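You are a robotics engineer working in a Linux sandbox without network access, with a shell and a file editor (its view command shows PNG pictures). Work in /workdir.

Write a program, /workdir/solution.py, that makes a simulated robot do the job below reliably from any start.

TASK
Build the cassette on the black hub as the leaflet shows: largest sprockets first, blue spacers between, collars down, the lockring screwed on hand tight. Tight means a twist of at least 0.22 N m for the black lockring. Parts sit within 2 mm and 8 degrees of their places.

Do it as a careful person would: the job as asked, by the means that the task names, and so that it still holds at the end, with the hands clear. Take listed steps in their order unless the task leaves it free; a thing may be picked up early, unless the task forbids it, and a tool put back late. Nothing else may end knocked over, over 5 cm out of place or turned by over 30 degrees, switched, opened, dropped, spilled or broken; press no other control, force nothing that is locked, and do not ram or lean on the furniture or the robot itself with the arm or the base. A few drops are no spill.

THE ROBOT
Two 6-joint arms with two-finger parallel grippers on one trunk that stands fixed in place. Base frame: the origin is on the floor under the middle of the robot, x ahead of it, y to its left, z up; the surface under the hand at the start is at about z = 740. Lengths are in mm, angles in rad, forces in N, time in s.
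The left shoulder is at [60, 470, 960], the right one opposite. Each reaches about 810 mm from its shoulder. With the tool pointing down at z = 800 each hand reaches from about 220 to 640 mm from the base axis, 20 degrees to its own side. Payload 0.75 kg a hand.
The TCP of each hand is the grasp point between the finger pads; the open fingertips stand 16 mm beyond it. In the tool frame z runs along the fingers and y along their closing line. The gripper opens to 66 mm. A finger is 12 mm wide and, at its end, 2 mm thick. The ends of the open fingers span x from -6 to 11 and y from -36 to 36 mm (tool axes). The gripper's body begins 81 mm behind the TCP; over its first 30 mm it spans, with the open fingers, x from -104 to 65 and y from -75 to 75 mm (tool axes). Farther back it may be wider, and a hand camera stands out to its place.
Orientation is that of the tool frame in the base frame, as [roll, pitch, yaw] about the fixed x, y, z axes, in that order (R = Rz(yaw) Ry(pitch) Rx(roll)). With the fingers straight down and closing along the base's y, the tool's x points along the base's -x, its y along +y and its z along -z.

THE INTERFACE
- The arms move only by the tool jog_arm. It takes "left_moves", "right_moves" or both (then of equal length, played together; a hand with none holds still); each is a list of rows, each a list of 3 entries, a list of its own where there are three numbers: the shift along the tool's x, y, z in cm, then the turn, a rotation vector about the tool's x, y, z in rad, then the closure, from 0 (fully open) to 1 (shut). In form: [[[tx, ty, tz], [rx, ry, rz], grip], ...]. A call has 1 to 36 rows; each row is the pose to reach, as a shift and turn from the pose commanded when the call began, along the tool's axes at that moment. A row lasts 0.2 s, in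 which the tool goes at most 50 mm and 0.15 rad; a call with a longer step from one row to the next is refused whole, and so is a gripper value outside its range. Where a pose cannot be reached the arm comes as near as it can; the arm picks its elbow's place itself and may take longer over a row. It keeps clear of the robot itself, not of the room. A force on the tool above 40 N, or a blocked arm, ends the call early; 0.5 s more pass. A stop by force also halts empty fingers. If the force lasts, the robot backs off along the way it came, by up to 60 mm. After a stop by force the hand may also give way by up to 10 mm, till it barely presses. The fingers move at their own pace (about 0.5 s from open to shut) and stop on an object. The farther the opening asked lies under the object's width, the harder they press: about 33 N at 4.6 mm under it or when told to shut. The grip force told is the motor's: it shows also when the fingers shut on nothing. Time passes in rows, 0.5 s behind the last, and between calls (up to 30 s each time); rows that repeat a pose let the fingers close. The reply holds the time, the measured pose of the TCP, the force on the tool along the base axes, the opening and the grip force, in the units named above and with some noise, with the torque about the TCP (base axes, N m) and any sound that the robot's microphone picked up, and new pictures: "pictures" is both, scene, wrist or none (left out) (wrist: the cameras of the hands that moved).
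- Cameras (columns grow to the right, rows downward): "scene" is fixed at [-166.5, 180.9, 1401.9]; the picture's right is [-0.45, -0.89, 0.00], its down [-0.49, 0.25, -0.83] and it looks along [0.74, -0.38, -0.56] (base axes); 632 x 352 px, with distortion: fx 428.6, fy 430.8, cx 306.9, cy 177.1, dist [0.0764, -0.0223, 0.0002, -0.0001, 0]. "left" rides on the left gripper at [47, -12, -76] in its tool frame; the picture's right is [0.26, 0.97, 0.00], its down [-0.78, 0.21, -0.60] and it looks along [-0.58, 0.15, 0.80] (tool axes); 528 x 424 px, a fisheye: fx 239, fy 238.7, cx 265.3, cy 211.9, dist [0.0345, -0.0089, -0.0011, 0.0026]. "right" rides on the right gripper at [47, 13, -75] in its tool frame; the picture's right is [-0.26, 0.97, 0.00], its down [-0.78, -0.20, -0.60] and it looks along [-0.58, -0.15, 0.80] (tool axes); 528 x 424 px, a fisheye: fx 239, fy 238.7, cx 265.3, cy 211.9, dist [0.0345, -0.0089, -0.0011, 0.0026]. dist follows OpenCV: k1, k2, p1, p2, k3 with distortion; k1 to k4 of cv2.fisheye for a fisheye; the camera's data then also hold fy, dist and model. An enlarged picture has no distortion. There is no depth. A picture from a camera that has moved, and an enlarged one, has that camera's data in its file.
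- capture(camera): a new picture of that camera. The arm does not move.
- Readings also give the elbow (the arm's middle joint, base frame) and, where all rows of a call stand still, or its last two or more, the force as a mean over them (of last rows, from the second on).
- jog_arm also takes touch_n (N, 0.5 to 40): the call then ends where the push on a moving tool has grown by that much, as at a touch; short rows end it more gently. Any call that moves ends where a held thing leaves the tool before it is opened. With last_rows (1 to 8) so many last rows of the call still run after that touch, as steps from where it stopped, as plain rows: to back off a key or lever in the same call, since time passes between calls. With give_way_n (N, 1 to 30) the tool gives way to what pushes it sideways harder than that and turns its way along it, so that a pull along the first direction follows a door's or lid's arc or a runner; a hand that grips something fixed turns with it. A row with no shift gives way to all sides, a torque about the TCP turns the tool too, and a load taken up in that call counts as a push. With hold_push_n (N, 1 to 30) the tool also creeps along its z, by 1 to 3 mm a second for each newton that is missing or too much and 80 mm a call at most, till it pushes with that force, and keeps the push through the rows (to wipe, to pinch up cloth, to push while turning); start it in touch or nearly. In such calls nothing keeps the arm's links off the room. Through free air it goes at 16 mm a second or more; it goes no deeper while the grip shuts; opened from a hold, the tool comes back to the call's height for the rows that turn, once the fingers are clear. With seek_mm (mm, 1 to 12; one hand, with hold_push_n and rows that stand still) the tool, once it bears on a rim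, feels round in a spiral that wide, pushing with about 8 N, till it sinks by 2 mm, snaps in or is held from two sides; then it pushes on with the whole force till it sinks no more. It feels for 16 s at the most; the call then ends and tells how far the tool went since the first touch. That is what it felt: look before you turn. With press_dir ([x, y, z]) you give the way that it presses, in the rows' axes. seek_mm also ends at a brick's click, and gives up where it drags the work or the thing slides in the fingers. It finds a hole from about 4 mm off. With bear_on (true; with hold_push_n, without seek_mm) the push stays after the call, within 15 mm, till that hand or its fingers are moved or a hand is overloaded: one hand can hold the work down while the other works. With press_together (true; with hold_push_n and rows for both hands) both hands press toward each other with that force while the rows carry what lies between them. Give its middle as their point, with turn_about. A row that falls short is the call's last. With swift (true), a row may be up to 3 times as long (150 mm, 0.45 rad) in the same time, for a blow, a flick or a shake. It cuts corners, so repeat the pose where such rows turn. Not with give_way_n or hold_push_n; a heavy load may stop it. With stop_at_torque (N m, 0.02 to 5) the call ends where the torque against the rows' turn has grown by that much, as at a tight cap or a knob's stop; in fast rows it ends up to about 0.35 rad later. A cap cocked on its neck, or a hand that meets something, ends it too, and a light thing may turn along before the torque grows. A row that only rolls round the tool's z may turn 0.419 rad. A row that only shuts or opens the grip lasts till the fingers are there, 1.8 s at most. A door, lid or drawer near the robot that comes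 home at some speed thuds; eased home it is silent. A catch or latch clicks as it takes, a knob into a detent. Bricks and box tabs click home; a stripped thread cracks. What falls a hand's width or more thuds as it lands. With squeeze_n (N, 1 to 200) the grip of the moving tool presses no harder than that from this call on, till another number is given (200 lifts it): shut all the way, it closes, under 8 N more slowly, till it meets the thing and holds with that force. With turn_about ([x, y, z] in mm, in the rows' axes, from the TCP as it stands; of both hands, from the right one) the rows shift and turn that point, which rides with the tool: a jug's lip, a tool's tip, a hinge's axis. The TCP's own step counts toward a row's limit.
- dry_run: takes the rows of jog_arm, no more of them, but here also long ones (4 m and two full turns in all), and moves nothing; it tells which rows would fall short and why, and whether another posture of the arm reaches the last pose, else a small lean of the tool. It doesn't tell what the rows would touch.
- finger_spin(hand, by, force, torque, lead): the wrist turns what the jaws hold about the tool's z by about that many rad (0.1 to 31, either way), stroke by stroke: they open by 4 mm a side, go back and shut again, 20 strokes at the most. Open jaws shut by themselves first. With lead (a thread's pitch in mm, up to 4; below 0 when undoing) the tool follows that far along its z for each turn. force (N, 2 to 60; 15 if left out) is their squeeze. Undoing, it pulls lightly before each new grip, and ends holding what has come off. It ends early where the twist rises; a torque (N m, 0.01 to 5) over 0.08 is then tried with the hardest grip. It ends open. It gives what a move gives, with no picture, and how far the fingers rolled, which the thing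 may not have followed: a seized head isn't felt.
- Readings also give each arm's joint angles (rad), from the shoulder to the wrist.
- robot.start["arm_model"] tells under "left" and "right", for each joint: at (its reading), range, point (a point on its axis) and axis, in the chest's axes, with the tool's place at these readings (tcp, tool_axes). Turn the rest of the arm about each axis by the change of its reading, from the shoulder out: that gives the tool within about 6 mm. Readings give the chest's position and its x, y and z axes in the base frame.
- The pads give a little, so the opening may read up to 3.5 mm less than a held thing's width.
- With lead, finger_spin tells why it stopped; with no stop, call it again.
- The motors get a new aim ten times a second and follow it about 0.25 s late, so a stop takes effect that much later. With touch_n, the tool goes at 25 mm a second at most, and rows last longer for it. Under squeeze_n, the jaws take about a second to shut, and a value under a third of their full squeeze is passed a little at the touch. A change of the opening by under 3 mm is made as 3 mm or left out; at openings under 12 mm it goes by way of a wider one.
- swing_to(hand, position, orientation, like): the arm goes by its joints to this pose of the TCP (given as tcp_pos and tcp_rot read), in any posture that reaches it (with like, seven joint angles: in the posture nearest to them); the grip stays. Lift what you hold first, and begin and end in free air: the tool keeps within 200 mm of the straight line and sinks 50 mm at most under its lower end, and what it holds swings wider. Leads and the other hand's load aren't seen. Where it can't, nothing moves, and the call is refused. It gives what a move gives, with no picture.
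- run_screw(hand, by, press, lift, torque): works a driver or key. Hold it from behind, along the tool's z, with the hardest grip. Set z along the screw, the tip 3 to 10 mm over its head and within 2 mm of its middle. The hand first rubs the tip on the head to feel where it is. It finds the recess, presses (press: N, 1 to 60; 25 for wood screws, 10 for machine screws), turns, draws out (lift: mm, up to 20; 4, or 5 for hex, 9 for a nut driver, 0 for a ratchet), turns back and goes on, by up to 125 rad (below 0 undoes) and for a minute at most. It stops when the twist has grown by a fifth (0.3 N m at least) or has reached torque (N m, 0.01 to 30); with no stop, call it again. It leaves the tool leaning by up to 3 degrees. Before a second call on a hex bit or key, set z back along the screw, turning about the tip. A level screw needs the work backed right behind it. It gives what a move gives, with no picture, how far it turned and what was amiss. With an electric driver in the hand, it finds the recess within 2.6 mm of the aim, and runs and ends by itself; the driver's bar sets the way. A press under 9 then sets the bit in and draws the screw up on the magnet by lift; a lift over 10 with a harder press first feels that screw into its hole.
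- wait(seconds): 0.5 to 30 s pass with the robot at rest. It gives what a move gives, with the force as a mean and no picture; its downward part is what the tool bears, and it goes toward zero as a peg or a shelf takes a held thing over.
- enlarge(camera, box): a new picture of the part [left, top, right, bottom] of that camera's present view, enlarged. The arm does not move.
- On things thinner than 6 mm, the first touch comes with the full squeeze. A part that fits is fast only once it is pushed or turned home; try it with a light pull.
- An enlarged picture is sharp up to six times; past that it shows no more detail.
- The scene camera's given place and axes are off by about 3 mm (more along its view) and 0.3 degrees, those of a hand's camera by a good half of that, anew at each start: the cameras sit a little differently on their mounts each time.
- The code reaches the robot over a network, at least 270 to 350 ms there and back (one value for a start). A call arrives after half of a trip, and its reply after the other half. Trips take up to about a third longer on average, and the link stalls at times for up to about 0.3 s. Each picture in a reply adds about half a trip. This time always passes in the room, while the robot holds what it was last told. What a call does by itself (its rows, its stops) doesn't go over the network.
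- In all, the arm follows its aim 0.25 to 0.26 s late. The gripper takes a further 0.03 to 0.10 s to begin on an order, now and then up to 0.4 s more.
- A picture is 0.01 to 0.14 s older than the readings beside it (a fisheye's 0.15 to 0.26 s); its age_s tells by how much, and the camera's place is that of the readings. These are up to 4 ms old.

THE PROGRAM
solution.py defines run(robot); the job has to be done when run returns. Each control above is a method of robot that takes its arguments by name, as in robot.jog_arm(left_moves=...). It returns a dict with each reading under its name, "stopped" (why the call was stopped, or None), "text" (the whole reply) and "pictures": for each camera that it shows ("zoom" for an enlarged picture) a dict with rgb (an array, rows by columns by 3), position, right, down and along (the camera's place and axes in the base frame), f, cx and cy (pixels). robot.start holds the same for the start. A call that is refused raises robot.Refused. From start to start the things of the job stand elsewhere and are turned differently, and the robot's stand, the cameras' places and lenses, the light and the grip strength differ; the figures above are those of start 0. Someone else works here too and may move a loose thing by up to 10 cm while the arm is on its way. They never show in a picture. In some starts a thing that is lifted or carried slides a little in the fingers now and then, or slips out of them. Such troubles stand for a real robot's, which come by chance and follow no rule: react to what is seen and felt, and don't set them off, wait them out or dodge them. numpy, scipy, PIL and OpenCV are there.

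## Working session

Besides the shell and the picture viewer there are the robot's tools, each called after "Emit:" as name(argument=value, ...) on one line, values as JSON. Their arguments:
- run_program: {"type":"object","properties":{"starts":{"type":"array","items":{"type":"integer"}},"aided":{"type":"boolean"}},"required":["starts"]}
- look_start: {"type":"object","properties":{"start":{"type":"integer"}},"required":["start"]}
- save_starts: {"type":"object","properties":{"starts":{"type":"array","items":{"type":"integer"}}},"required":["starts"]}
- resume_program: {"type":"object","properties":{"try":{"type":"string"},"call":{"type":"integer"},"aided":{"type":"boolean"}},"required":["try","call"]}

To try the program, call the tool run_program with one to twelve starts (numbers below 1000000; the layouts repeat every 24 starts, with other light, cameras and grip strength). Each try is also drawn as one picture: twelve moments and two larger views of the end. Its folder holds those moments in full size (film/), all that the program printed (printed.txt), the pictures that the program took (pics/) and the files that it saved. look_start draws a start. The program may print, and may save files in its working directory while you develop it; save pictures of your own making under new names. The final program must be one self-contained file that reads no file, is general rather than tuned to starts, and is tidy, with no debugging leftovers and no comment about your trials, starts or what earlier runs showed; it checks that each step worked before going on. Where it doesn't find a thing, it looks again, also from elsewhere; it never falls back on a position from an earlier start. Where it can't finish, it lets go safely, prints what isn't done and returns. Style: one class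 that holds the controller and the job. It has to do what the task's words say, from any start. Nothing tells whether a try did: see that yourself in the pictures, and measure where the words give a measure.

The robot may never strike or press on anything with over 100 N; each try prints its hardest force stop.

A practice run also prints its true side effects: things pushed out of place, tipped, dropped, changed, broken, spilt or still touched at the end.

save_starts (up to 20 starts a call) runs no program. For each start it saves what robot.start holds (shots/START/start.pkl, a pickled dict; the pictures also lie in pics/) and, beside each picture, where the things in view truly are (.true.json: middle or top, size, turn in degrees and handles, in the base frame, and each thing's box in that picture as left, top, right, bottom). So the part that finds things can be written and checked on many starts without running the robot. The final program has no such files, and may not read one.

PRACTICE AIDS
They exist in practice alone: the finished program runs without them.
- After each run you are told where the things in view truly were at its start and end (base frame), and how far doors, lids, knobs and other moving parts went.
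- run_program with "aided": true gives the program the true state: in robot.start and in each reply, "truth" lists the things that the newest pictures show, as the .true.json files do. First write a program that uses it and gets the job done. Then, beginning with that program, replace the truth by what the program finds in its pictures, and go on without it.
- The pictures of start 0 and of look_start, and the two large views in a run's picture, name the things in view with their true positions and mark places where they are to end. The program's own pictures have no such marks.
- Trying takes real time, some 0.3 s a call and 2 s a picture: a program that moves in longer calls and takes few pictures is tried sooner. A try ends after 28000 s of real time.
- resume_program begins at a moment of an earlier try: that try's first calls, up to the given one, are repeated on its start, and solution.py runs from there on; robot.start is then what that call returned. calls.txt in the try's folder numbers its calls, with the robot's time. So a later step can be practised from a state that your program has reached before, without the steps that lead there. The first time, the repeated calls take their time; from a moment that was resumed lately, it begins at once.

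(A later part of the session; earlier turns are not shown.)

```bash
cd /workdir && cat src/m_job.py
```

```text
# ---------------------------------------------------------------- the robot and the job

# How far each joint hangs from its aim at rest, and how far it trails while it moves.
SAG = np.array([0.0, 0.175, 0.11, 0.0, 0.0, 0.0]) * DEG
FRICTION = np.array([0.13, 0.145, 0.09, 0.2, 0.25, 0.2]) * DEG
# Within its friction a joint creeps toward its aim, with these time constants (s).
CREEP = np.array([4.0, 35.0, 6.0, 4.0, 4.0, 4.0])
SHOULDER = np.array([0, 0.1, 0, 0, 0, 0]) * DEG
GOOD_FIT = 0.25  # the share of an outline that a picture has to confirm
STROKE = 55  # degrees that the hand turns to either side when it screws
TIGHT = 0.42  # N m at the wrist, whose own friction is part of it


class CassetteJob:
    """Holds the robot, what is known about the bench and the arms, and the steps of the job.

    A step that goes wrong raises InterruptedError and is tried again; RuntimeError ends the job."""

    def __init__(self, robot):
        self.robot = robot
        self.reply = robot.start
        self.errors = {hand: ERROR_MEAN.copy() for hand in SIDE}
        self.places = {}
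        self.parts = cassette_parts()
        self.hub = None
        self.random = np.random.default_rng(0)
        self.arms = {}
        for hand in SIDE:
            q = read_joints(hand, robot.start)
            mount = inverse(forward(hand, q)) @ picture_pose(robot.start["pictures"][hand])
            self.arms[hand] = Record(q=q, aim=q, offset=np.zeros(6), closure=0.0, load=None, held=None, mount=mount)

    # ------------------------------------------------------------ moving

    def note(self, reply):
        self.reply = reply
        for hand, arm in self.arms.items():
            arm.q = read_joints(hand, reply)
        return reply

    def tool(self, hand):
        return true_tool(hand, self.arms[hand].q, self.errors[hand])

    def joints(self, hand, T):
        q = true_joints(hand, T, self.errors[hand])
        if joint_margin(q) < 0.03:
            raise InterruptedError(f"a pose is out of the {hand} arm's reach")
        return q

    def opening(self, hand):
        return self.reply[hand + "_opening"]

    def lag_scale(self, hand, q, extra=1.0):
        """Friction and sag at the shoulder and the elbow grow with the weight that they bear."""
        load = self.arms[hand].load
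        torques = weight_torques(hand, q, extra * load.mass if load else 0.0)
        return np.r_[1.0, np.maximum(torques, 1.0), 1.0, 1.0, 1.0]

    def resting_aim(self, hand, q):
        return q - SAG * self.lag_scale(hand, q, 1.6) - self.arms[hand].offset

    def leading_aim(self, hand, q, speed):
        """The aim at which the joints pass q at this speed."""
        band = FRICTION * self.lag_scale(hand, q)
        return self.resting_aim(hand, q) + np.clip(CREEP * speed, -band, band)

    def fix_aim(self, hand, aim):
        """Gives the arm an absolute aim, so that later relative rows start from a known one."""
        T = forward(hand, aim)
        self.note(self.robot.swing_to(hand=hand, position=T[:3, 3].tolist(), like=np.insert(aim, 2, 0).tolist(),
                                      orientation=Rotation.from_matrix(T[:3, :3]).as_euler("xyz").tolist()))
        self.arms[hand].aim = aim

    def play(self, hand, aims, **options):
        """Sends the arm through these joint aims, with more put between those too far apart for one row."""
        arm, fine = self.arms[hand], []
        for a, b in zip([arm.aim] + aims, aims):
            step = inverse(forward(hand, a)) @ forward(hand, b)
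            count = int(max(np.linalg.norm(step[:3, 3]) / 42, np.linalg.norm(rotvec(step)) / 0.135)) + 1
            fine += [a + (b - a) * (k + 1) / count for k in range(count)]
        for k in range(0, len(fine), 24):
            steps = [inverse(forward(hand, arm.aim)) @ forward(hand, aim) for aim in fine[k:k + 24]]
            rows = [[(step[:3, 3] / 10).tolist(), rotvec(step).tolist(), arm.closure] for step in steps]
            reply = self.note(self.robot.jog_arm(**{hand + "_moves": rows}, **options))
            arm.aim = fine[k:k + 24][-1]
            trouble = reply["stopped"] or next((key for key in reply if "out of reach" in key), None)
            if trouble:
                self.fix_aim(hand, self.resting_aim(hand, arm.q))
            self.check_loads()
            if trouble:
                raise InterruptedError(trouble)

    def check_loads(self):
        for hand, arm in self.arms.items():
            if arm.load and self.opening(hand) < max(0.25, arm.width - 4):
                part, arm.load = arm.load, None
                part.state, part.pose = "lost", self.tool(hand) @ arm.held
                raise InterruptedError(f"the {part.name} left the fingers")

    def follow(self, hand, path, rest=True):
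        """Makes the joints themselves run through path, a pose a row."""
        arm = self.arms[hand]
        speeds = np.diff([arm.q] + path, axis=0) / 0.2
        aims = [self.leading_aim(hand, q, speed) for q, speed in zip([arm.q] + path, [speeds[0], *speeds])]
        self.play(hand, aims + ([aims[-1], self.resting_aim(hand, path[-1])] if rest else []))

    def swing(self, hand, q):
        """Goes to q along a straight line of the joints, starting and ending gently."""
        start = self.arms[hand].q
        poses = [forward(hand, start + (q - start) * share) for share in np.linspace(0, 1, 9)]
        steps = [inverse(a) @ b for a, b in zip(poses, poses[1:])]
        longest = max(max(np.linalg.norm(s[:3, 3]) / 36, np.linalg.norm(rotvec(s)) / 0.125) for s in steps)
        count = int(max(8 * longest, np.abs(q - start).max() / 0.14)) + 1
        shares = np.cumsum(np.r_[0.3, 0.7, np.ones(count - 1), 0.6, 0.25, 0.08])
        self.follow(hand, [start + (q - start) * share / shares[-1] for share in shares])

    def glide(self, hand, goal, step, rest=True):
        """Takes the tool straight to goal, by so many mm a row."""
        start = self.tool(hand)
        off = inverse(start) @ goal
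        count = int(max(np.linalg.norm(off[:3, 3]), 200 * np.linalg.norm(rotvec(off))) / step) + 1
        self.follow(hand, [self.joints(hand, blend(start, goal, (k + 1) / count)) for k in range(count)], rest)

    def creep(self, hand, goal):
        """One step of feedback on the joint readings toward the joints goal; it learns where the joints hang."""
        arm = self.arms[hand]
        before, band = arm.q, FRICTION * self.lag_scale(hand, goal)
        miss = goal - before
        limit = band * np.where(np.abs(miss) > 0.2 * DEG, 0.95, 0.7)
        lead = np.clip(miss * (CREEP - 1) / 3, -limit, limit)
        self.play(hand, [self.resting_aim(hand, goal) + lead])
        arm.offset += np.r_[1, 0, 1, 1, 1, 1] * 0.15 * np.clip((arm.q - before) * CREEP - miss - lead, -band, band)

    def settle(self, hand, goal, point, sideways, heights, lift=0.0, tries=12):
        """Creeps till this point of the tool is within sideways mm of where the pose goal puts it, and within
        heights above that.  With lift, the shoulder alone keeps the tool so many mm higher."""
        q, aim = self.joints(hand, goal), carry(goal, point)
        rise = carry(true_tool(hand, q - SHOULDER, self.errors[hand]), point) - aim
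        for k in range(tries):
            miss = carry(self.tool(hand), point) - aim
            across = np.linalg.norm(miss - rise * miss[2] / rise[2])
            if across < sideways + 0.025 * k and heights[0] < miss[2] < heights[1]:
                break
            self.creep(hand, q - SHOULDER * lift / rise[2])
        say('    settled', k, across, miss[2])  # dev

    def rest(self, hand):
        self.play(hand, [self.resting_aim(hand, self.arms[hand].q)] * 2)

    def grip(self, hand, width, squeeze=200):
        """Opens or shuts the fingers while the arm rests where it is; returns the opening."""
        arm = self.arms[hand]
        arm.closure = float(np.clip(1 - width / OPEN_WIDTH, 0, 1))
        self.play(hand, [self.resting_aim(hand, arm.q)] * 3, squeeze_n=squeeze)
        return self.opening(hand)

    # ------------------------------------------------------------ keeping clear of things

    def body(self, hand, q):
        """Balls that cover the arm at the joints q, with its load."""
        arm = self.arms[hand]
        balls = arm_balls(hand, q, self.errors[hand], self.opening(hand))
        if not arm.load:
            return balls
        return np.vstack([balls, part_balls(arm.load, true_tool(hand, q, self.errors[hand]) @ arm.held)])

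    def obstacles(self, hand, but=(), hub=True):
        """What this hand has to keep clear of: the other arm, the hub, the slabs and the parts."""
        balls = [self.body(OTHER[hand], self.arms[OTHER[hand]].q)]
        if hub:
            balls.append([[*carry(self.hub, (0, 0, -z)), r] for z, r in ((10, 20), (40, 28), (75, 26), (120, 35))])
        balls += [part_balls(part, part.pose) for part in self.parts if part.name not in but
                  and (part.state in ("home", "found") or part.state == "fitted" and hub)]
        return Record(balls=np.vstack(balls), boxes=bench_boxes(self.places, self.parts))

    def route(self, hand, goal):
        """The stops of the shortest way to the joints goal that keeps clear of things."""
        others, start = self.obstacles(hand), self.arms[hand].q
        ends = [clearance(self.body(hand, q), others) - 3 for q in (start, goal)]

        def shortfall(stops, limit):
            path = [a + (b - a) * share for a, b in zip(stops, stops[1:])
                    for share in np.linspace(0, 1, 4 + int(np.abs(b - a).max() / 0.05))]
            lack = 0.0
            for q in self.random.permutation(path):
                wanted = min(20, ends[0] + 50 * np.abs(q - start).max(), ends[1] + 50 * np.abs(q - goal).max())
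                lack = max(lack, wanted - clearance(self.body(hand, q), others))
                if lack > limit:
                    break
            return lack

        def clear_of(q, up, back):
            return np.clip(q + np.r_[0, -(up + back) / 550, back / 350, 0, 0, 0], *(JOINT_RANGE + (0.1, -0.1)).T)

        moves = [(up, back) for up in (20, 50, 90, 130, 170, 230) for back in (0, 80, 180)]
        middle, park = (start + goal) / 2, self.park_joints(hand)
        vias = [[clear_of(q, *move) for q in via] for move in moves
                for via in ([goal], [start], [middle], [start, goal], [start, middle, goal])]
        vias += [[], [park], [clear_of(start, 80, 0), park, clear_of(goal, 80, 0)]]
        ways = sorted(([start] + via + [goal] for via in vias),
                      key=lambda stops: (0.3 + np.abs(np.diff(stops, axis=0) * (3, 3, 2, 1, 1, 1)).max(1)).sum())
        best, least = ways[0], np.inf
        for stops in ways:
            lack = shortfall(stops, least)
            if lack < least:
                best, least = stops, lack
            if lack <= 0:
                break
        if least > 0: say('  route lacks', hand, least, len(best), np.array(ends))  # dev
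        return best[1:]

    def travel(self, hand, goal):
        self.arms[hand].offset = np.zeros(6)
        if np.abs(goal - self.arms[hand].q).max() > 0.03:
            for q in self.route(hand, goal):
                self.swing(hand, q)

    @staticmethod
    def park_joints(hand):
        return joints_for(hand, shift(300, -420 * SIDE[hand], 1080) @ POINT_DOWN)

    def park(self, hand):
        self.travel(hand, self.park_joints(hand))

    def ease(self, hand, T, others, opening):
        """Up to 1, how comfortably the arm holds the tool at T; below 0 if it cannot."""
        q = true_joints(hand, T, self.errors[hand])
        if joint_margin(q) < 0.15:
            return -1.0
        room = clearance(np.delete(arm_balls(hand, q, self.errors[hand], opening), FINGER_TIPS, 0), others)
        return min(joint_margin(q) / 0.7, room / 15, 1.0) * (1 - 0.05 * (abs(q[3]) + abs(q[5])))

    # ------------------------------------------------------------ looking

    def look(self, hand):
        arm = self.arms[hand]
        arm.lens = make_view(self.robot.capture(camera=hand)["pictures"][hand], hand, arm.q)
        return self.placed(arm.lens)

    def placed(self, view):
        view.T = true_camera(view, self.errors[view.hand])
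        mask_fingers(view, [corners for hand in SIDE for corners in finger_corners(self.tool(hand), self.opening(hand))])
        return view

    def zoom(self, hand, point, radius):
        """An enlarged picture of the ball of this radius about point."""
        arm = self.arms[hand]
        T = self.tool(hand) @ nudged(arm.mount, self.errors[hand][14:20])
        sight = unit(point - T[:3, 3])
        across = unit(np.cross(sight, T[:3, 1]))
        ring = level(np.arange(8) * np.pi / 4)[:, :2] @ [across, np.cross(sight, across)]
        pixels = project(arm.lens, point + radius * ring, T)
        size = np.array(arm.lens.rgb.shape[1::-1])
        box = np.r_[np.clip(pixels.min(0), 0, size - 40), np.clip(pixels.max(0), 40, size)]
        picture = self.robot.enlarge(camera=hand, box=[int(round(v)) for v in box])["pictures"]["zoom"]
        return self.placed(make_view(picture, hand, arm.q, arm.lens.balance))

    def camera_joints(self, hand, point, sight, distance, above, step):
        """All joints that put the camera so far from point, looking along sight, with point above the picture's middle."""
        sight = unit(sight)
        across = unit(np.cross(sight, (0.3, 0.2, 0.1)))
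        eye = pose(np.c_[across, np.cross(sight, across), sight], point - distance * sight)
        to_tool = turn((-above, 0, 0)) @ inverse(self.arms[hand].mount)
        options = [true_joints(hand, eye @ turn_z(angle * DEG) @ to_tool, self.errors[hand]) for angle in range(0, 360, step)]
        return [q for q in options if joint_margin(q) > 0.12 and abs(q[3]) < 2]

    def aim_camera(self, hand, point, sights, distance):
        """Brings the camera to look at point along one of these sights, the earlier ones preferred."""
        others, now, options = self.obstacles(hand), self.arms[hand].q, []
        for k, sight in enumerate(sights):
            for q in self.camera_joints(hand, point, sight, distance, 22 * DEG, 15):
                room = clearance(self.body(hand, q), others)
                if joint_margin(q) > 0.2 and room > 15:
                    options.append((min(joint_margin(q), 0.55) + min(room, 35) / 100 - 0.3 * k / len(sights)
                                    - 0.06 * np.abs(q - now).max(), q))
        if not options:
            raise InterruptedError(f"the {hand} camera has no room to look")
        self.travel(hand, max(options, key=lambda option: option[0])[1])

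    @staticmethod
    def slant_sights(hand, point, lean, first=0):
        out = outward(hand, point)
        return [lean * level(out + (first + a) * DEG) - UP for a in (0, 30, -30, 60, -60, 100, -100)]

    # ------------------------------------------------------------ finding the things on the bench

    def overview(self, names):
        """Looks over the bench, from one place after another, till one picture shows these slabs."""
        for x, y, z in ((350, -140, 1080), (400, -60, 1120), (330, -220, 1100), (300, -100, 1150)):
            self.swing("right", self.joints("right", shift(x, y, z) @ POINT_DOWN))
            view = self.look("right")
            places = find_slabs([view])
            if all(name in places for name in names):
                return view, places
        raise InterruptedError("the boards and the hub's foot are not all to be seen")

    def survey(self):
        """Finds the board, the holder and the hub's foot, and calibrates each arm on them."""
        self.swing("left", self.park_joints("left"))
        view, self.places = self.overview(SLABS)
        views = [view]
        adjust_bench(views, self.places, self.errors, (12, 8, 5, 3))
        for hand, name in (("right", "board"), ("left", "holder")):
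            point = np.r_[(self.places["foot"][:2] + self.places[name][:2]) / 2, TABLE_Z]
            out = level(outward(hand, point))
            side = np.cross(UP, out) * SIDE[hand]
            for lean, sideways, distance, roll in ((0.3, 0, 340, 0), (0.5, 0.5, 340, 1.3), (1.1, 0, 340, 0.2),
                                                   (0.5, -0.5, 340, -1.3), (0.15, 0, 300, -2.2)):
                options = self.camera_joints(hand, point, lean * out + sideways * side - UP, distance, 18 * DEG, 6)
                if options:
                    self.swing(hand, min(options, key=lambda q: abs(q[5] - roll) + 0.4 * abs(q[3])))
                    views.append(self.look(hand))
                    align_view(views[-1], self.places)
                    counts = adjust_bench(views, self.places, self.errors, (8, 4, 2.5))
            self.swing(hand, self.park_joints(hand))
            say('survey', hand, [tuple(c.values()) for c in counts])  # dev
            own = [count for view, count in zip(views, counts) if view.hand == hand]
            if sum(count[name] >= 15 and count["foot"] >= 8 for count in own) < 3:
                raise InterruptedError(f"the pictures of the {name} do not agree")
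        for name in ("board", "holder"):
            self.put_slab(name, self.places[name])

    def put_slab(self, name, place):
        self.places[name] = place
        for part in self.parts:
            if part.slab == name and part.state == "home":
                part.pose = slab_pose(place) @ part.home

    def find_slab(self, name):
        """Looks for a slab that is no longer where it was."""
        for hand in SIDE:
            self.park(hand)
        view, places = self.overview([name])
        old = self.places[name]
        place = np.r_[places[name][:2], old[2] + wrap(places[name][2] - old[2], np.pi)]
        self.put_slab(name, fit_slab(view, name, place))
        say('slab', name, self.places[name] - old)  # dev

    def find_hub(self):
        """Measures the top of the freehub and the direction of its ribs."""
        self.hub = slab_pose(self.places["foot"]) @ shift(0, 0, HUB_HEIGHT)
        top = self.hub[:3, 3]
        rounds, ribs = hub_outlines()
        for first in (0, 40, -40):
            self.aim_camera("right", top, self.slant_sights("right", top, 0.75, first), 150)
            view = self.zoom("right", top - 10 * UP, 36)
            T = match(view, rounds, deeper(view, self.hub, np.arange(-9, 9.1, 1.5)), 10)
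            T = match(view, ribs, [T @ turn_z(k * DEG) for k in range(-20, 20, 2)], 0.4)
            T, share = refine([view], np.vstack([rounds, ribs]), T, [2, 2, 2, 0, 0, 0.05])
            say('hub', T[:3, 3], (inverse(self.hub) @ T)[:3, 3], rotvec(inverse(self.hub) @ T) / DEG, share)  # dev
            if share > 0.45:
                self.hub = T
                return
        raise InterruptedError("the freehub is not to be seen over its foot")

    def see_hub(self, view, covers):
        """The hub's pose as this view shows it behind these covers and the parts on it, and how well it fits."""
        view.covers = covers + [part_cover(part, part.pose) for part in self.parts if part.state == "fitted"][-3:]
        outline = np.vstack(hub_outlines())
        T = match(view, outline, deeper(view, self.hub, np.arange(-6, 6.1, 2)), 9)
        return refine([view], outline, T, [2, 2, 2, 0.001, 0.001, 0.001])
```

```bash
cd /workdir && cat src/n_job.py
```

```text
    # ------------------------------------------------------------ picking a part up

    @staticmethod
    def own_grasps(part):
        """The grasps with which the part can be slid on the hub."""
        if part.hand == "left":
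            width = part.height if part.teeth == 30 else PLATE
            return [Record(T=T, kind="face", width=width, worth=1.0, spread=part.height + 18, back=part.radius - part.grip + 15)
                    for T in face_grasps(part)]
        height, floor = {"spacer": (0.0, -4.5), "sprocket": (1.2, -2.5), "lockring": (3.3, -1.5)}[part.kind]
        headings = range(0, 360, 10)
        if part.kind == "spacer" and part.state == "home":
            headings = [a for a in headings if abs(wrap(a, 180)) <= 40]
        width = 2 * part.radius
        return [Record(T=turn_z(a * DEG) @ pinch(lean, height, floor), kind="rim", width=width, worth=worth,
                       spread=min(width + 16, OPEN_WIDTH), back=30)
                for a in headings for lean, worth in ((14, 1.0), (22, 0.5), (30, 0.3), (38, 0.2))]

    def best_heading(self, part, T, others):
        """The turn about the hub, in steps of one spline, that suits the grasp T best, with its ease."""
        opening = 10 if part.hand == "left" else 2 * part.radius
        return max((self.ease(part.hand, self.hub @ shift(0, 0, -5) @ turn_z(a) @ T, others, opening), a)
                   for a in np.arange(0, 360, 40 if part.teeth else 10) * DEG)

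    def best_grasp(self, part, hand, grasps, near=None):
        """The grasp that suits the arm best both where the part is and at the hub; with near, one close to that pose."""
        others, at_hub = self.obstacles(hand, but=[part.name]), self.obstacles(hand, but=[part.name], hub=False)
        best, best_score = None, 0.0
        for grasp in grasps:
            T = part.pose @ grasp.T
            if near is not None and np.linalg.norm(rotvec(inverse(near) @ T)) > 25 * DEG:
                continue
            here = min(self.ease(hand, U, others, grasp.spread) for U in (T, T @ shift(0, 0, -grasp.back)))
            if grasp.worth * 1.2 * here > best_score:
                there = self.best_heading(part, grasp.T, at_hub)[0]
                score = grasp.worth * (min(here, there) + 0.2 * here * there)
                if there > 0 and score > best_score:
                    best, best_score = grasp, score
                    best.eases = here, there  # dev
        if best is None:
            raise InterruptedError(f"there is no room to grip the {part.name}")
        say('  grasp', np.array(best.eases))  # dev
        return best

    def look_close(self, part, hand, grasp):
        """Measures the part from beside the place where the fingers start toward it.  False if it is not there."""
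        ready = part.pose @ grasp.T @ shift(0, 0, -grasp.back)
        poses = [ready, ready @ shift(15, 0, -15)]
        if grasp.kind == "face":
            others = self.obstacles(hand)
            poses = [ready @ shift(0, y, -back) for y in (-90, 110, -60, 80) for back in (0, 30)]
            eases = [min(self.ease(hand, T, others, grasp.spread), 0.4) - 0.03 * k for k, T in enumerate(poses)]
            poses = [poses[k] for k in np.argsort(eases)[::-1] if eases[k] > -0.2][:2]
        for T in poses:
            self.travel(hand, self.joints(hand, T))
            view = self.zoom(hand, part.pose[:3, 3], part.radius + 12)
            tilt = 0.002 if part.state == "home" and part.slab == "board" else 0.01
            found, share = find_part(view, part, deeper(view, part.pose, (-5, 0, 5)), 13, 20, [2, 2, 2, tilt, tilt])
            say('  close', (inverse(part.pose) @ found)[:3, 3], rotvec(inverse(part.pose) @ found) / DEG, share)  # dev
            keep(view, 'close', part, found)  # dev
            if share > GOOD_FIT:
                if part.state == "home":
                    self.put_slab(part.slab, self.places[part.slab] + np.r_[(found - part.pose)[:2, 3], 0])
                part.pose = found
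                return True
        return False

    def take(self, part, hand, grasp):
        """Moves the open fingers onto the part and shuts them."""
        arm, goal = self.arms[hand], part.pose @ grasp.T
        if grasp.kind == "face":
            self.glide(hand, goal @ shift(0, 0, -grasp.back), 12)
        self.glide(hand, goal @ shift(0, 0, -3), 4)
        self.settle(hand, goal, (0, 0, FINGER_END), 0.7, (-2, 2) if grasp.kind == "face" else (-0.6, 0.6))
        opening = self.grip(hand, 0)
        say('  gripped', opening, self.reply[hand + '_gripper_force'], (inverse(goal) @ self.tool(hand))[:3, 3])  # dev
        if not max(0.25, grasp.width - 3.5) < opening < grasp.width + 1.5:
            self.grip(hand, grasp.spread)
            self.glide(hand, goal @ shift(0, 0, -grasp.back), 5)
            raise InterruptedError(f"the fingers missed the {part.name}")
        arm.load, arm.held, arm.width, part.state = part, inverse(self.tool(hand)) @ part.pose, opening, "held"

    def fetch(self, part):
        """Takes the part from its slot or its peg."""
        hand = part.hand
        self.park(OTHER[hand])
        for looked_again in (False, True):
            grasp = self.best_grasp(part, hand, self.own_grasps(part))
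            planned = part.pose @ grasp.T
            self.grip(hand, grasp.spread)
            if self.look_close(part, hand, grasp):
                break
            if looked_again:
                part.state = "lost"
                raise InterruptedError(f"the {part.name} is not in its place")
            self.find_slab(part.slab)
            self.park(OTHER[hand])
        self.take(part, hand, self.best_grasp(part, hand, self.own_grasps(part), near=planned))
        self.glide(hand, shift(0, 0, 55 if part.slab == "holder" else 30) @ self.tool(hand), 6)

    # ------------------------------------------------------------ sliding a part on

    def over_hub(self, part, gap):
        """The tool's pose that holds the part in line with the splines, its underside gap mm over the hub's top."""
        return part.target @ shift(0, 0, gap + part.height / 2) @ inverse(self.arms[part.hand].held)

    def offset(self, part):
        """Where the middle of the held part's underside is, from the hub's top."""
        return carry(inverse(part.target) @ self.tool(part.hand) @ self.arms[part.hand].held, (0, 0, -part.height / 2))

    def measure_held(self, part, reach):
        """Finds the held part and the hub in one picture of the right camera."""
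        arm, tool = self.arms[part.hand], self.tool(part.hand)
        guess = tool @ arm.held
        centre = guess[:3, 3] - (14 if part.kind == "lockring" else 4) * UP
        view = self.zoom("right", centre, max(part.radius + 5 + reach / 2, 34))
        view.covers = [hub_cover(self.hub)]
        T, share = find_part(view, part, deeper(view, guess, (-2, 0, 2)), reach, 4, [2, 2, 2, 0.01, 0.01])
        if share < 0.4 or part.teeth and reach > 5:
            say('    wide', share)  # dev
            pivots = [0] if part.hand == "left" else range(-20, 21, 10)
            guesses = [U for a in pivots for U in deeper(view, tool @ pivoted(arm.held, a * DEG), (-5, 0, 5))]
            T, share = max((T, share), find_part(view, part, guesses, 15, 20, [3, 3, 3, 0.05, 0.05]), key=lambda fit: fit[1])
        hub, hub_share = self.see_hub(view, [part_cover(part, T)])
        keep(view, 'held', part, T, hub)  # dev
        say('  held', (inverse(guess) @ T)[:3, 3], rotvec(inverse(guess) @ T) / DEG, share, 'hub', hub[:3, 3] - self.hub[:3, 3], hub_share)  # dev
        if share < GOOD_FIT:
            raise InterruptedError(f"the {part.name} is not to be seen in the fingers")
        arm.held = inverse(tool) @ T
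        hub = hub if hub_share > 0.3 else part.target @ turn_z(-part.heading)
        part.heading += 40 * DEG * round(rotvec(inverse(part.target) @ T)[2] / (40 * DEG))
        part.target = hub @ turn_z(part.heading)
        say('       off', self.offset(part), rotvec(inverse(part.target) @ T) / DEG)  # dev
        return hub_share > 0.3

    def bring(self, part):
        """Carries the part over the hub and measures both."""
        hand, arm = part.hand, self.arms[part.hand]
        gap = 30 if part.kind == "lockring" else 14
        there = (inverse(self.hub) @ self.tool(hand) @ arm.held)[:3, 3]
        if np.linalg.norm(there[:2]) < 25 and there[2] < gap:
            self.glide(hand, shift(0, 0, gap + part.height - there[2]) @ self.tool(hand), 3)
        self.park(OTHER[hand])
        for first in (0, 90):
            ease, part.heading = self.best_heading(part, inverse(arm.held), self.obstacles(hand, hub=False))
            say('  heading', ease)  # dev
            part.target = self.hub @ turn_z(part.heading)
            self.travel(hand, self.joints(hand, self.over_hub(part, gap + 12)))
            self.glide(hand, self.over_hub(part, gap), 3)
            if hand == "left":
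                top = self.hub[:3, 3]
                self.aim_camera("right", top + 5 * UP, [-UP] + self.slant_sights("right", top, 0.15, first), 150)
            if self.measure_held(part, 10):
                return
        raise InterruptedError("the freehub is not to be seen")

    def line_up(self, part):
        hand, middle = part.hand, self.arms[part.hand].held[:3, 3]
        self.glide(hand, self.over_hub(part, 8), 2)
        self.settle(hand, self.over_hub(part, 0), middle, 0.8, (2, 9), 5, 6)
        self.rest(hand)
        self.measure_held(part, 3)
        self.settle(hand, self.over_hub(part, -0.5), middle, 0.3, (0.5, 6), 3, 18)

    def press(self, part, depth, shifts):
        """Lowers the part by the shoulder alone till it would be depth mm deep, through these (x, y, twist) shifts."""
        hand, held = part.hand, self.arms[part.hand].held
        touch = self.over_hub(part, -0.5)
        higher = true_tool(hand, self.joints(hand, touch) - SHOULDER, self.errors[hand])
        sink = SHOULDER / (higher @ held - touch @ held)[2, 3]
        start, aims = -self.offset(part)[2], []
        for k, (x, y, twist) in enumerate(shifts):
            T = part.target @ shift(x, y, part.height / 2 - 0.5) @ turn_z(twist) @ inverse(held)
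            q = self.joints(hand, T) + sink * (min(start + k + 1, depth) - 0.5)
            aims.append(self.leading_aim(hand, q, SHOULDER * 10))
        self.play(hand, aims)
        say('  pressed', self.offset(part), self.reply[hand + '_ft_force'], self.opening(hand))  # dev

    def release_level(self, part):
        """How deep the held part's underside can go before the fingers meet the parts below."""
        if part.hand == "left":
            return part.release
        tips = carry(inverse(self.arms["right"].held), [(x, 0, FINGER_END) for x in FINGER_EDGES])
        return part.bottom + max(0.0, -part.height / 2 - tips[:, 2].min())

    def entered(self, part):
        """Whether the held part is past the chamfers at the top of the hub."""
        return self.offset(part)[2] < max(-3.0, self.release_level(part) + 0.9)

    def enter(self, part):
        """Presses the part onto the splines, with small circles if it does not go by itself."""
        self.press(part, 8, [(0, 0, 0)] * 12)
        centre, angles = np.zeros(2), np.arange(1, 13) * np.pi / 5
        fade = np.minimum(1, np.arange(11, -1, -1) / 2)
        for radius in (1.0, 1.5, 2.0):
            if self.entered(part):
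                break
            centre = 0.7 * centre - 2 * self.offset(part)[:2]
            circle_shifts = centre + radius * fade[:, None] * level(angles)[:, :2]
            self.press(part, 8, np.c_[circle_shifts, fade * radius * DEG * np.sin(2 * angles)])
        self.measure_held(part, 3)
        return self.entered(part) and np.linalg.norm(self.offset(part)[:2]) < 1.5

    def slide_on(self, part):
        hand, arm = part.hand, self.arms[part.hand]
        self.bring(part)
        mark(self, 'brought ' + part.name)  # dev
        for _ in range(3):
            self.line_up(part)
            if self.enter(part):
                break
        else:
            raise InterruptedError(f"the {part.name} does not go onto the hub")
        if self.offset(part)[2] > self.release_level(part) + 1.5:
            self.glide(hand, self.over_hub(part, self.release_level(part) + 0.5), 1.5, rest=False)
            say('  lowered', self.release_level(part), self.offset(part), self.reply[hand + '_ft_force'])  # dev
        depth = self.offset(part)[2]
        arm.load, part.state = None, "fitted"
        part.pose = self.hub @ turn_z(part.heading) @ shift(0, 0, part.bottom + part.height / 2)
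        if hand == "left":
            self.grip(hand, arm.width + 8)
            self.glide(hand, self.tool(hand) @ shift(0, 0, part.grip - 72), 4)
        else:
            self.grip(hand, arm.width + 12)
            self.glide(hand, shift(0, 0, 14 - depth) @ self.tool(hand), 4)

    def height_over_seat(self, part):
        """How far the highest side of the part on the hub is above its seat; None if the part cannot be made out."""
        top = self.hub[:3, 3]
        view = self.zoom("right", top + part.bottom * UP / 2, max(part.radius + 8, 38))
        hub, hub_share = self.see_hub(view, [])
        hub = hub if hub_share > 0.3 else self.hub
        view.covers = [hub_cover(hub)]
        seat = hub @ inverse(self.hub) @ part.pose
        guesses = [shift(0, 0, z) @ seat for z in np.arange(-1, 2 - part.bottom)]
        T, share = find_part(view, part, guesses, 0.3, 1, [0.4, 0.4, 2, 0.05, 0.05])
        keep(view, 'seat', part, T, hub)  # dev
        off = inverse(seat) @ T
        say('  seat', off[:3, 3], rotvec(off) / DEG, share, 'hub', hub[:3, 3] - self.hub[:3, 3], hub_share)  # dev
        return off[2, 3] + 17 * np.linalg.norm(rotvec(off)[:2]) if share > 0.2 else None

    def check_seat(self, part):
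        top = self.hub[:3, 3]
        if part.hand == "left":
            self.park("left")
            self.aim_camera("right", top - 10 * UP, self.slant_sights("right", top, 0.6), 150)
        self.height_over_seat(part)

    # ------------------------------------------------------------ screwing the lockring on

    def see_lockring(self, ring):
        view = self.zoom("right", ring.pose[:3, 3], 30)
        T, share = find_part(view, ring, deeper(view, ring.pose, (-2, 0, 2)), 5, 0, [2, 2, 2, 0.01, 0.01])
        keep(view, 'ring', ring, T)  # dev
        say('  ring', (inverse(ring.target) @ T)[:3, 3], rotvec(inverse(ring.target) @ T) / DEG, share)  # dev
        if share < GOOD_FIT:
            raise InterruptedError("the lockring is not to be seen on the hub")
        ring.pose = T
        return (inverse(ring.target) @ T)[2, 3]

    def round_lockring(self, ring, angle, lift=0.0):
        """The tool across the lockring's head, turned by angle degrees from the way that the arm points."""
        middle = ring.pose[:3, 3]
        return pose(p=middle + lift * UP) @ turn_z(outward("right", middle) + angle * DEG) @ pinch(14, 6.0, 1.5)

    def sweep(self, ring, start, end, lift, rest=True):
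        """Turns the tool about the hub's axis; returns the twist that the wrist then feels (N m)."""
        angles = np.linspace(start, end, int(abs(end - start) / 7) + 2)[1:]
        self.follow("right", [self.joints("right", self.round_lockring(ring, a, lift)) for a in angles], rest)
        return -np.dot(self.reply["right_moment"], self.tool("right")[:3, 2])

    def tighten(self, ring):
        """Runs the lockring down with a light grip, which slips at the end, then twists it home with a firm one."""
        self.glide("right", self.round_lockring(ring, 0), 3)
        self.sweep(ring, 0, STROKE, 0)
        lift, firm = 0.0, False
        for stroke in range(20):
            if stroke % 3 == 0 or firm:
                height = self.see_lockring(ring)
            low = (self.round_lockring(ring, STROKE) - self.tool("right"))[2, 3]
            lift += 0.6 * low
            self.settle("right", self.round_lockring(ring, STROKE), (0, 0, FINGER_END), 1.5, (-1.2, 1.5))
            opening = self.grip("right", 0, 200 if firm else 20)
            if abs(opening - 2 * ring.radius + 1) > 2.5:
                self.grip("right", 52)
                raise InterruptedError("the fingers missed the lockring")
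            angle, twist = STROKE, 0.0
            while angle > -STROKE and twist < TIGHT:
                step = 4 if firm else 2 * STROKE
                angle, twist = angle - step, self.sweep(ring, angle, angle - step, lift - 1.5, rest=False)
                say('  stroke', stroke, angle, twist, low, self.reply['right_ft_force'][2], self.reply.get('heard'))  # dev
            self.grip("right", 52)
            self.sweep(ring, angle, STROKE, lift)
            if firm and twist >= TIGHT:
                return self.see_lockring(ring)
            firm = twist > 0.17 or height < 1.6
        raise InterruptedError("the lockring does not get tight")

    # ------------------------------------------------------------ the job

    def mount(self, part):
        if part.state == "lost":
            raise RuntimeError(f"the {part.name} is lost")
        if part.state == "home":
            self.fetch(part)
        if part.state == "held":
            self.slide_on(part)
        if part.kind == "lockring":
            self.tighten(part)
        else:
            self.check_seat(part)
        mark(self, 'done ' + part.name)  # dev

    @staticmethod
    def insist(step, *arguments):
        for _ in range(5):
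            try:
                return step(*arguments)
            except InterruptedError as trouble:
                print("Trying again:", trouble)
                say("TROUBLE", trouble)  # dev
                reason = trouble
        raise RuntimeError(reason)

    def build(self):
        try:
            for hand in SIDE:
                self.fix_aim(hand, self.arms[hand].q)
            self.insist(self.survey)
            self.insist(self.find_hub)
            mark(self, 'surveyed')  # dev
            for part in self.parts:
                self.insist(self.mount, part)
            self.glide("right", shift(0, 0, 30) @ self.tool("right"), 5)
            print("The cassette is built and its lockring is tight.")
        except RuntimeError as reason:
            print("Not done:", reason)
        for hand in SIDE:
            self.park(hand)


def run(robot):
    CassetteJob(robot).build()
```

```bash
cd /workdir && cat show.py fake.py lib.py m.py lay.py ed.py calls.py; for s in 7 8 11 12; do echo == $s; cut -c1-260 runs/030_start$s/dev.txt | grep -v '^truth' | tail -50; done
```

```text
from lib import *
import sys
P={p.name:p for p in cassette_parts()}
def prep(v):
    c=getattr(v,'covers',[]); mask_fingers(v,[c for h in SIDE for c in finger_corners(v.tools[h],v.open[h])]); v.covers=c or []; return v
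def outline_of(v,part,T):
    side=1 if (v.T[:3,3]-T[:3,3])@T[:3,2]>0 else -1
    return np.vstack(part_outlines(part.kind,part.teeth,side))
def picture(v,size=440,label='',marks=True):
    im=bgr(v.rgb,0.6,0.65); s=size/max(im.shape); im=cv2.resize(im,None,fx=s,fy=s,interpolation=cv2.INTER_AREA if s<1 else cv2.INTER_CUBIC)
    if v.hand in SIDE: prep(v)
    if marks and getattr(v,'fit',None) is not None and v.part:
        v.covers=[]
        dots(im,project(v,carry(v.fit,in_sight(v,outline_of(v,P[v.part],v.fit),v.fit)[:,0])),(0,255,0),s,0.7)
    if marks and getattr(v,'hub',None) is not None:
        dots(im,project(v,carry(v.hub,in_sight(v,np.vstack(hub_outlines()),v.hub)[:,0])),(255,255,0),s,0.5)
    cv2.putText(im,f'{label} {v.call} {v.hand} {getattr(v,"tag","")}',(4,14),0,0.5,(0,255,255)); return im
if __name__=='__main__':
    ims=[]; size=440; marks=True
    for a in sys.argv[1:]:
        if a.isdigit(): size=int(a); continue
        if a=='plain': marks=False; continue
        r,_,sel=a.partition(':'); D=load(r)
        V=[v for v in D.views if not sel or any(int(x.split('-')[0])<=v.call<=int(x.split('-')[-1]) if x[0].isdigit() else getattr(v,'tag','')==x for x in sel.split(','))]
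        ims+=[picture(v,size,r[:3],marks) for v in V]
    print(len(ims)); m.mont(ims[-16:],'v/m.png',min(1800//size,len(ims)))
"""Kinematic stand-in robot for planning checks."""
import core, sys, time, numpy as np, pickle
from core import *
from lay import layout, places
np.set_printoptions(linewidth=200, suppress=True, precision=2)
LOGS=[]
def say(*a): LOGS.append(' '.join(str(round(float(x),2)) if isinstance(x,(float,np.floating)) else str(x) for x in a))
core.say=say
class Fake(CassetteJob):
    def __init__(s,k):
        st=pickle.load(open(f'/workdir/shots/{k}/start.pkl','rb'))
        CassetteJob.__init__(s,Record(start=st)); L=layout(k); s.reply=dict(st); s.rows=0; s.worst=[]; s.carry=0
        for n,t in (('board','peg board'),('holder','sprocket holder')):
            s.put_slab(n,places(k)[n])
        s.places['foot']=np.array([510,-105,-np.pi/2]); s.hub=slab_pose(s.places['foot'])@shift(0,0,HUB_HEIGHT)
        for h in SIDE: s.arms[h].q=s.arms[h].aim=s.park_joints(h)
    def follow(s,hand,path,rest=True):
        for q in path: assert joint_margin(q)>0.02,(hand,q/DEG)
        a=s.arms[hand]
        if a.load: s.carry+=np.linalg.norm(np.diff([forward(hand,q)[:3,3] for q in [a.q]+path],axis=0),axis=1).sum()
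        a.q=path[-1]; s.rows+=len(path)+6
    def settle(s,hand,goal,point,sideways,heights,lift=0,tries=12): s.arms[hand].q=s.joints(hand,shift(0,0,lift)@goal)
    def rest(s,hand): pass
    def take(s,part,hand,grasp): s.w=grasp.width-0.5; CassetteJob.take(s,part,hand,grasp)
    def grip(s,hand,width,squeeze=200):
        s.reply[hand+'_opening']=width if width else s.w; return s.opening(hand)
    def zoom(s,hand,point,radius):
        a=s.arms[hand]; return Record(T=s.tool(hand)@a.mount)
    def see_hub(s,view,covers): return s.hub,0.7
    def press(s,part,depth,shifts): s.arms[part.hand].q=s.joints(part.hand,s.over_hub(part,max(-4,part.bottom)))
    def height_over_seat(s,part): return 0
    def tighten(s,ring):
        for a in (-STROKE,0,STROKE): say('  ring margin',joint_margin(s.joints('right',s.round_lockring(ring,a))))
core.find_part=lambda view,part,guesses,*a:(guesses[len(guesses)//2],0.6)
if __name__=='__main__':
  for k in map(int,sys.argv[1:]):
    j=Fake(k); t0=time.time(); print('== layout',k,j.places['holder'],j.places['board'])
    for p in j.parts:
        LOGS.clear(); c=j.carry
        try: j.mount(p)
        except Exception as e: print('   FAIL',repr(e)); p.state='fitted'; j.arms[p.hand].load=None
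        print('  ',p.name.ljust(18),'carry',int(j.carry-c),'|'.join(l.strip() for l in LOGS if any(w in l for w in('grasp','lacks','heading','margin'))))
    print('   rows',j.rows,'cpu',round(time.time()-t0))
import pickle, numpy as np, cv2, m
from core import *
np.set_printoptions(linewidth=200, suppress=True, precision=2)
def load(run):
    D = pickle.load(open(f'/workdir/runs/{run}/log.pkl', 'rb'))
    for k, d in enumerate(D['views']):
        d['rgb'] = d['rgb'].astype(np.float32) / d['balance']; D['views'][k] = Record(**d)
    return Record(**D)
def bgr(rgb, gain=0.55, gamma=0.8):
    return np.ascontiguousarray((255 * np.clip(rgb * gain, 0, 1) ** gamma).astype('u1')[..., ::-1])
def grid(im, half, step, every=10):
    for v in np.arange(-(half // every) * every, half + 1, every):
        p = int(round((v + half) / step)); c = (0, 255, 0) if v == 0 else (0, 200, 200) if v % (5 * every) == 0 else (90, 90, 0)
        o = im.copy(); cv2.line(o, (p, 0), (p, im.shape[0]), c, 1); cv2.line(o, (0, p), (im.shape[1], p), c, 1); im = cv2.addWeighted(o, 0.5, im, 0.5, 0)
    return im
def dots(im, px, c=(0, 255, 0), s=1.0, r=1):
    for p in px:
        if np.all(np.abs(p) < 5000): cv2.circle(im, tuple(int(round(v)) for v in ((p + 0.5) * s - 0.5) * 16), int(r * 16), c, -1, cv2.LINE_AA, 4)
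    return im
import sys, cv2, numpy as np
def mont(fs,out,cols=2,rot=False,scale=1.0,gamma=1.0):
    ims=[cv2.imread(f) if isinstance(f,str) else f for f in fs]
    if rot: ims=[i[::-1,::-1] for i in ims]
    if scale!=1: ims=[cv2.resize(i,None,fx=scale,fy=scale,interpolation=cv2.INTER_AREA if scale<1 else cv2.INTER_CUBIC) for i in ims]
    H=max(i.shape[0] for i in ims); W=max(i.shape[1] for i in ims)
    rows=(len(ims)+cols-1)//cols
    M=np.zeros((rows*H,cols*W,3),np.uint8)
    for k,i in enumerate(ims): M[k//cols*H:k//cols*H+i.shape[0],k%cols*W:k%cols*W+i.shape[1]]=i
    if gamma!=1: M=(255*(M/255.)**gamma).astype(np.uint8)
    cv2.imwrite(out,M)
if __name__=='__main__':
    import argparse
    a=argparse.ArgumentParser(); a.add_argument('f',nargs='+'); a.add_argument('-o',default='v/m.png'); a.add_argument('-c',type=int,default=2); a.add_argument('-r',action='store_true'); a.add_argument('-s',type=float,default=1); a.add_argument('-g',type=float,default=1)
    a=a.parse_args(); mont(a.f,a.o,a.c,a.r,a.s,a.g)
import json, glob, numpy as np
def layout(k):
    out = {}
    for f in sorted(glob.glob(f'/workdir/shots/{k}/pics/*.true.json')):
        for t in json.load(open(f))['things']: out.setdefault(t['name'], t)
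    return out
def places(k):
    """(x, y, heading) of the board and the holder."""
    L = layout(k); out = {}
    a, b = (np.array(L[n]['centre'][:2]) for n in ('seventeen-tooth sprocket', 'nineteen-tooth sprocket'))
    out['holder'] = np.r_[(a + b) / 2, np.arctan2(*(b - a)[::-1])]
    if 'peg board' in L: out['board'] = np.r_[L['peg board']['centre'][:2], np.radians(L['peg board']['yaw'])]
    else:
        pegs = {'thirteen-tooth sprocket': (-85, 42), 'eleven-tooth sprocket': (0, -42), 'black lockring': (85, 42)}
        n = next(n for n in pegs if n in L); h = np.radians(L[n]['yaw']); c, s = np.cos(h), np.sin(h)
        out['board'] = np.r_[np.array(L[n]['centre'][:2]) - np.array([[c, -s], [s, c]]) @ pegs[n], h]
    return out
def sub(path, old, new, count=1):
    path='/workdir/src/'+path; s=open(path).read(); assert old in s,(path,old); open(path,'w').write(s.replace(old,new,count))
from lib import *
import sys
D=load(sys.argv[1]); a,b=map(int,sys.argv[2:4])
for n,(name,k,r) in enumerate(D.log,1):
    if a<=n<=b:
        h=k.get('hand') or k.get('camera') or ('left' if 'left_moves' in k else 'right')
        rows=k.get(h+'_moves')
        s=f'{n} {name} {h} rows={len(rows) if rows else 0}'
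        if h+'_tcp_pos' in r: s+=f" t={r['t']} pos={r[h+'_tcp_pos']} open={r[h+'_opening']} F={r[h+'_ft_force']} q={np.round(np.delete(r[h+'_joint angles'],2)/DEG,1)} {r.get('stopped') or ''} {r.get('heard') or ''}"
        print(s)
== 7
  grasp [0.71 0.75]
    settled 10 0.13 0.08
  gripped 40.4 33.5 [ 0.03  0.4  -0.05]
## drop second spacer True [ 554.37 -347.84  782.63]
  grasp [0.57 0.36]
  close [-0.2  -3.61 -1.52] [-0.27 -2.35  1.91] 0.64
  grasp [0.59 0.36]
    settled 8 0.72 0.43
  gripped 0.6 32.8 [ 0.21 -0.81 -0.22]
call 149 heard thud
## drop 19-tooth sprocket False [525.32 -13.32 944.25]
  grasp [0.87 0.75]
  close [ 1.65 -0.1   0.03] [-0.2   0.02  0.  ] 0.62
  grasp [0.86 0.75]
    settled 4 0.43 -0.35
  gripped 40.4 32.8 [-0.14 -0.34  0.18]
## drop third spacer True [ 477.26 -441.42  783.11]
  grasp [0.59 0.35]
  close [ 0.37 -0.37 -1.05] [-0.35 -2.22  2.32] 0.46
  grasp [0.8  0.34]
    settled 3 0.63 -1.04
  gripped 1.0 33.3 [0.76 0.3  0.74]
## drop 17-tooth sprocket True [517.21 172.84 831.95]
  grasp [0.72 0.35]
  close [0.03 0.71 0.54] [-0.23 -0.08  1.82] 0.5
  grasp [0.7  0.35]
    settled 1 0.56 -0.13
  gripped 0.6 32.6 [-0.38  0.29  0.63]
## drop 15-tooth sprocket True [500.54  93.74 832.93]
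  grasp [0.72 0.73]
  close [-1.01  1.41 -0.34] [-0.28 -0.17 -0.08] 0.75
  grasp [0.72 0.72]
    settled 4 0.11 -0.12
  gripped 54.1 33.1 [-0.38 -0.16  0.11]
call 231 heard thud
## drop 13-tooth sprocket False [ 524.83 -123.02  936.44]
  grasp [0.85 0.75]
  close [-0.7  -2.07 -0.15] [-0.04 -0.04 -0.06] 0.72
  grasp [0.85 0.75]
    settled 7 0.55 -0.32
  gripped 45.8 33.3 [-0.07 -0.04  0.07]
call 250 heard thud
## drop 11-tooth sprocket False [ 523.03 -257.52  946.01]
  grasp [0.78 0.75]
  close [ 1.64  1.1  -1.45] [-0.13 -0.09 -0.  ] 0.69
  grasp [0.77 0.75]
    settled 4 0.45 -0.57
  gripped 37.4 32.9 [-0.03  0.25  0.24]
## drop lockring False [ 581.28 -363.57  863.87]
## end call 270 t 606.2 real 466
== 8
## drop 21-tooth sprocket False [474.04 114.04 891.14]
  grasp [0.76 0.81]
  close [-0.06 -0.23 -0.58] [0.02 0.03 0.  ] 0.67
  grasp [0.76 0.81]
    settled 5 0.11 -0.48
  gripped 40.5 33.0 [ 0.33 -0.31  0.37]
call 111 heard thud
## drop second spacer False [ 546.84 -232.28  933.62]
  grasp [0.29 0.24]
  close [-1.04 -1.17 -0.82] [ 0.38 -0.91 95.18] 0.13
  close [ 0.31  0.2  -0.1 ] [-0.04  0.02  2.46] 0.31
  grasp [0.26 0.28]
    settled 11 3.73 15.65
  gripped 0.0 25.1 [ 5.79 -0.6  -7.05]
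TROUBLE the fingers missed the 19-tooth sprocket
  grasp [0.88 0.81]
  close [ 0.19  0.49 -0.19] [-0.09 -0.02 -0.  ] 0.59
  grasp [0.89 0.81]
    settled 2 0.25 0.14
  gripped 40.5 33.6 [ 0.12  0.04 -0.04]
call 157 heard thud
## drop third spacer False [ 512.11 -283.66  955.12]
  grasp [0.8  0.33]
  close [ 3.78 -9.95 -5.93] [ 0.38 -0.02 62.43] 0.07
  close [-5.3  -7.31 -0.6 ] [ -0.7    0.11 -50.93] 0.08
not seen 17-tooth sprocket
  grasp [0.49 0.32]
  close [-4.38 -0.83  1.91] [ 0.06 -0.35 18.03] 0.12
  close [ 0.02 -1.4  -9.4 ] [ -0.72  -0.17 -10.22] 0.1
not seen 15-tooth sprocket
  grasp [0.77 0.78]
  close [-0.07  0.66 -0.9 ] [-0.02 -0.12 -0.04] 0.74
  grasp [0.76 0.78]
    settled 2 0.72 0.07
  gripped 54.0 32.6 [ 0.17 -0.33 -0.42]
## drop 13-tooth sprocket True [ 532.92 -250.37  793.83]
  grasp [0.87 0.81]
  close [-0.37 -1.41 -0.2 ] [-0.06  0.11 -0.01] 0.74
  grasp [0.86 0.81]
    settled 6 0.81 0.42
  gripped 45.6 33.0 [ 0.55  0.35 -0.57]
call 213 heard thud
## drop 11-tooth sprocket False [ 511.63 -163.    950.3 ]
  grasp [0.79 0.81]
  close [ 0.89  0.78 -0.83] [-0.05 -0.14  0.  ] 0.59
  grasp [0.79 0.81]
    settled 11 0.72 0.65
  gripped 37.2 33.5 [-0.48  0.74 -0.77]
## drop lockring True [ 525.98 -418.57  781.99]
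## end call 240 t 544.0 real 442
== 11
## drop second spacer True [ 535.35 -323.81  811.57]
  grasp [0.33 0.34]
  close [-0.2   1.07 -0.31] [-0.24  0.05  0.61] 0.59
  grasp [0.33 0.34]
    settled 5 0.57 -1.5
  gripped 0.8 26.9 [-1.22 -0.37  0.45]
call 140 heard thud
## drop 19-tooth sprocket False [549.05 -60.18 947.63]
TROUBLE the right camera has no room to look
  grasp [0.88 0.76]
  close [-0.08  1.01  0.81] [-0.12 -0.1  -0.  ] 0.59
  grasp [0.88 0.76]
    settled 3 0.47 0.56
  gripped 40.5 27.1 [ 0.05 -0.35 -0.61]
call 159 heard thud
## drop third spacer False [ 504.78 -259.15  957.91]
  grasp [0.8  0.34]
  close [-1.02 -0.47 -0.44] [-0.35 -1.9   2.21] 0.6
  grasp [0.8  0.34]
    settled 2 0.58 0.14
  gripped 0.8 27.2 [-0.47 -0.77 -0.43]
## drop 17-tooth sprocket True [470.45 166.84 832.33]
  grasp [0.58 0.34]
  close [-0.59  1.04  3.01] [-0.34  2.1   2.4 ] 0.23
  close [-1.3   0.32  1.84] [  -3.9     1.99 -117.75] 0.37
  grasp [0.53 0.34]
    settled 2 0.11 0.75
  gripped 0.8 26.5 [ 0.63 -0.2  -0.07]
## drop 15-tooth sprocket False [520.24  53.11 884.9 ]
  grasp [0.66 0.76]
  close [ 0.44 -0.6  -0.93] [-0.17 -0.14  0.04] 0.78
  grasp [0.66 0.76]
    settled 4 0.23 -0.02
  gripped 54.1 27.4 [ 0.14 -0.66 -0.05]
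## drop 13-tooth sprocket True [ 558.7  -243.08  815.79]
  grasp [0.85 0.76]
  close [-0.16  0.71  0.43] [-0.24 -0.17  0.11] 0.69
  grasp [0.85 0.76]
    settled 2 0.33 0.56
  gripped 46.2 26.8 [-0.64  0.39 -0.42]
## drop 11-tooth sprocket True [ 454.83 -301.1   798.51]
  grasp [0.8  0.77]
  close [-0.87 -0.81 -0.27] [-0.11 -0.02  0.  ] 0.73
  grasp [0.8  0.77]
    settled 2 0.57 0.3
  gripped 37.6 27.1 [ 0.15 -0.07 -0.37]
call 260 heard thud
## drop lockring False [ 543.68 -203.68  943.59]
TROUBLE the right camera has no room to look
## end call 266 t 613.6 real 474
== 12
  close [-10.25   0.06   7.31] [  0.31  -0.24 -38.52] 0.12
  close [ 8.42 -6.    0.79] [-1.2   0.05  4.78] 0.23
not seen 21-tooth sprocket
  grasp [0.81 0.71]
  close [-0.11  0.69  0.57] [0.06 0.05 0.  ] 0.66
  grasp [0.82 0.71]
    settled 2 0.61 0.5
  gripped 40.5 23.1 [ 0.36 -0.17 -0.56]
## drop second spacer True [ 489.56 -302.45  790.61]
  grasp [0.61 0.36]
  close [-0.7  -2.81  5.78] [-1.62 -0.11  1.01] 0.21
  close [-2.48 -2.99  5.19] [-1.52  0.21 38.33] 0.21
not seen 19-tooth sprocket
  grasp [0.87 0.71]
  close [1.2 0.7 0.4] [0.04 0.02 0.  ] 0.59
  grasp [0.87 0.71]
    settled 3 0.4 0.59
  gripped 40.6 22.7 [ 0.01  0.6  -0.62]
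## drop third spacer True [ 390.25 -367.15  802.52]
  grasp [0.54 0.36]
  close [  0.9  -12.17   6.73] [ -2.83  -1.07 -40.37] 0.36
  grasp [0.39 0.36]
    settled 7 0.48 -0.49
  gripped 0.8 23.1 [-0.57 -0.07 -0.06]
call 154 heard thud
## drop 17-tooth sprocket False [443.06 183.66 909.52]
  grasp [0.2  0.35]
  close [10.85 -5.04 -8.99] [ -0.32   0.29 -78.7 ] 0.09
  close [  2.81 -10.79  -3.69] [  0.19   0.15 163.57] 0.11
not seen 15-tooth sprocket
  grasp [0.78 0.71]
  close [-1.41  0.17  0.55] [0.11 0.09 0.04] 0.74
  grasp [0.78 0.71]
    settled 7 0.5 -0.52
  gripped 54.3 22.9 [ 0.14  0.7  -0.04]
call 186 heard thud
## drop 13-tooth sprocket False [ 527.38 -134.55  947.87]
  grasp [0.88 0.71]
  close [0.76 0.01 0.12] [ 0.02  0.03 -0.03] 0.68
  grasp [0.88 0.71]
    settled 4 0.54 -0.39
  gripped 46.3 23.6 [-0.67 -0.06 -0.05]
## drop 11-tooth sprocket True [ 408.49 -283.61  802.87]
  grasp [0.86 0.71]
  close [-0.49 -1.12  0.01] [-0.01 -0.01 -0.  ] 0.76
  grasp [0.86 0.71]
    settled 5 0.13 -0.38
  gripped 37.7 23.3 [-0.1   0.25  0.45]
## drop lockring False [512.65 -98.43 943.11]
## end call 223 t 517.8 real 392
```

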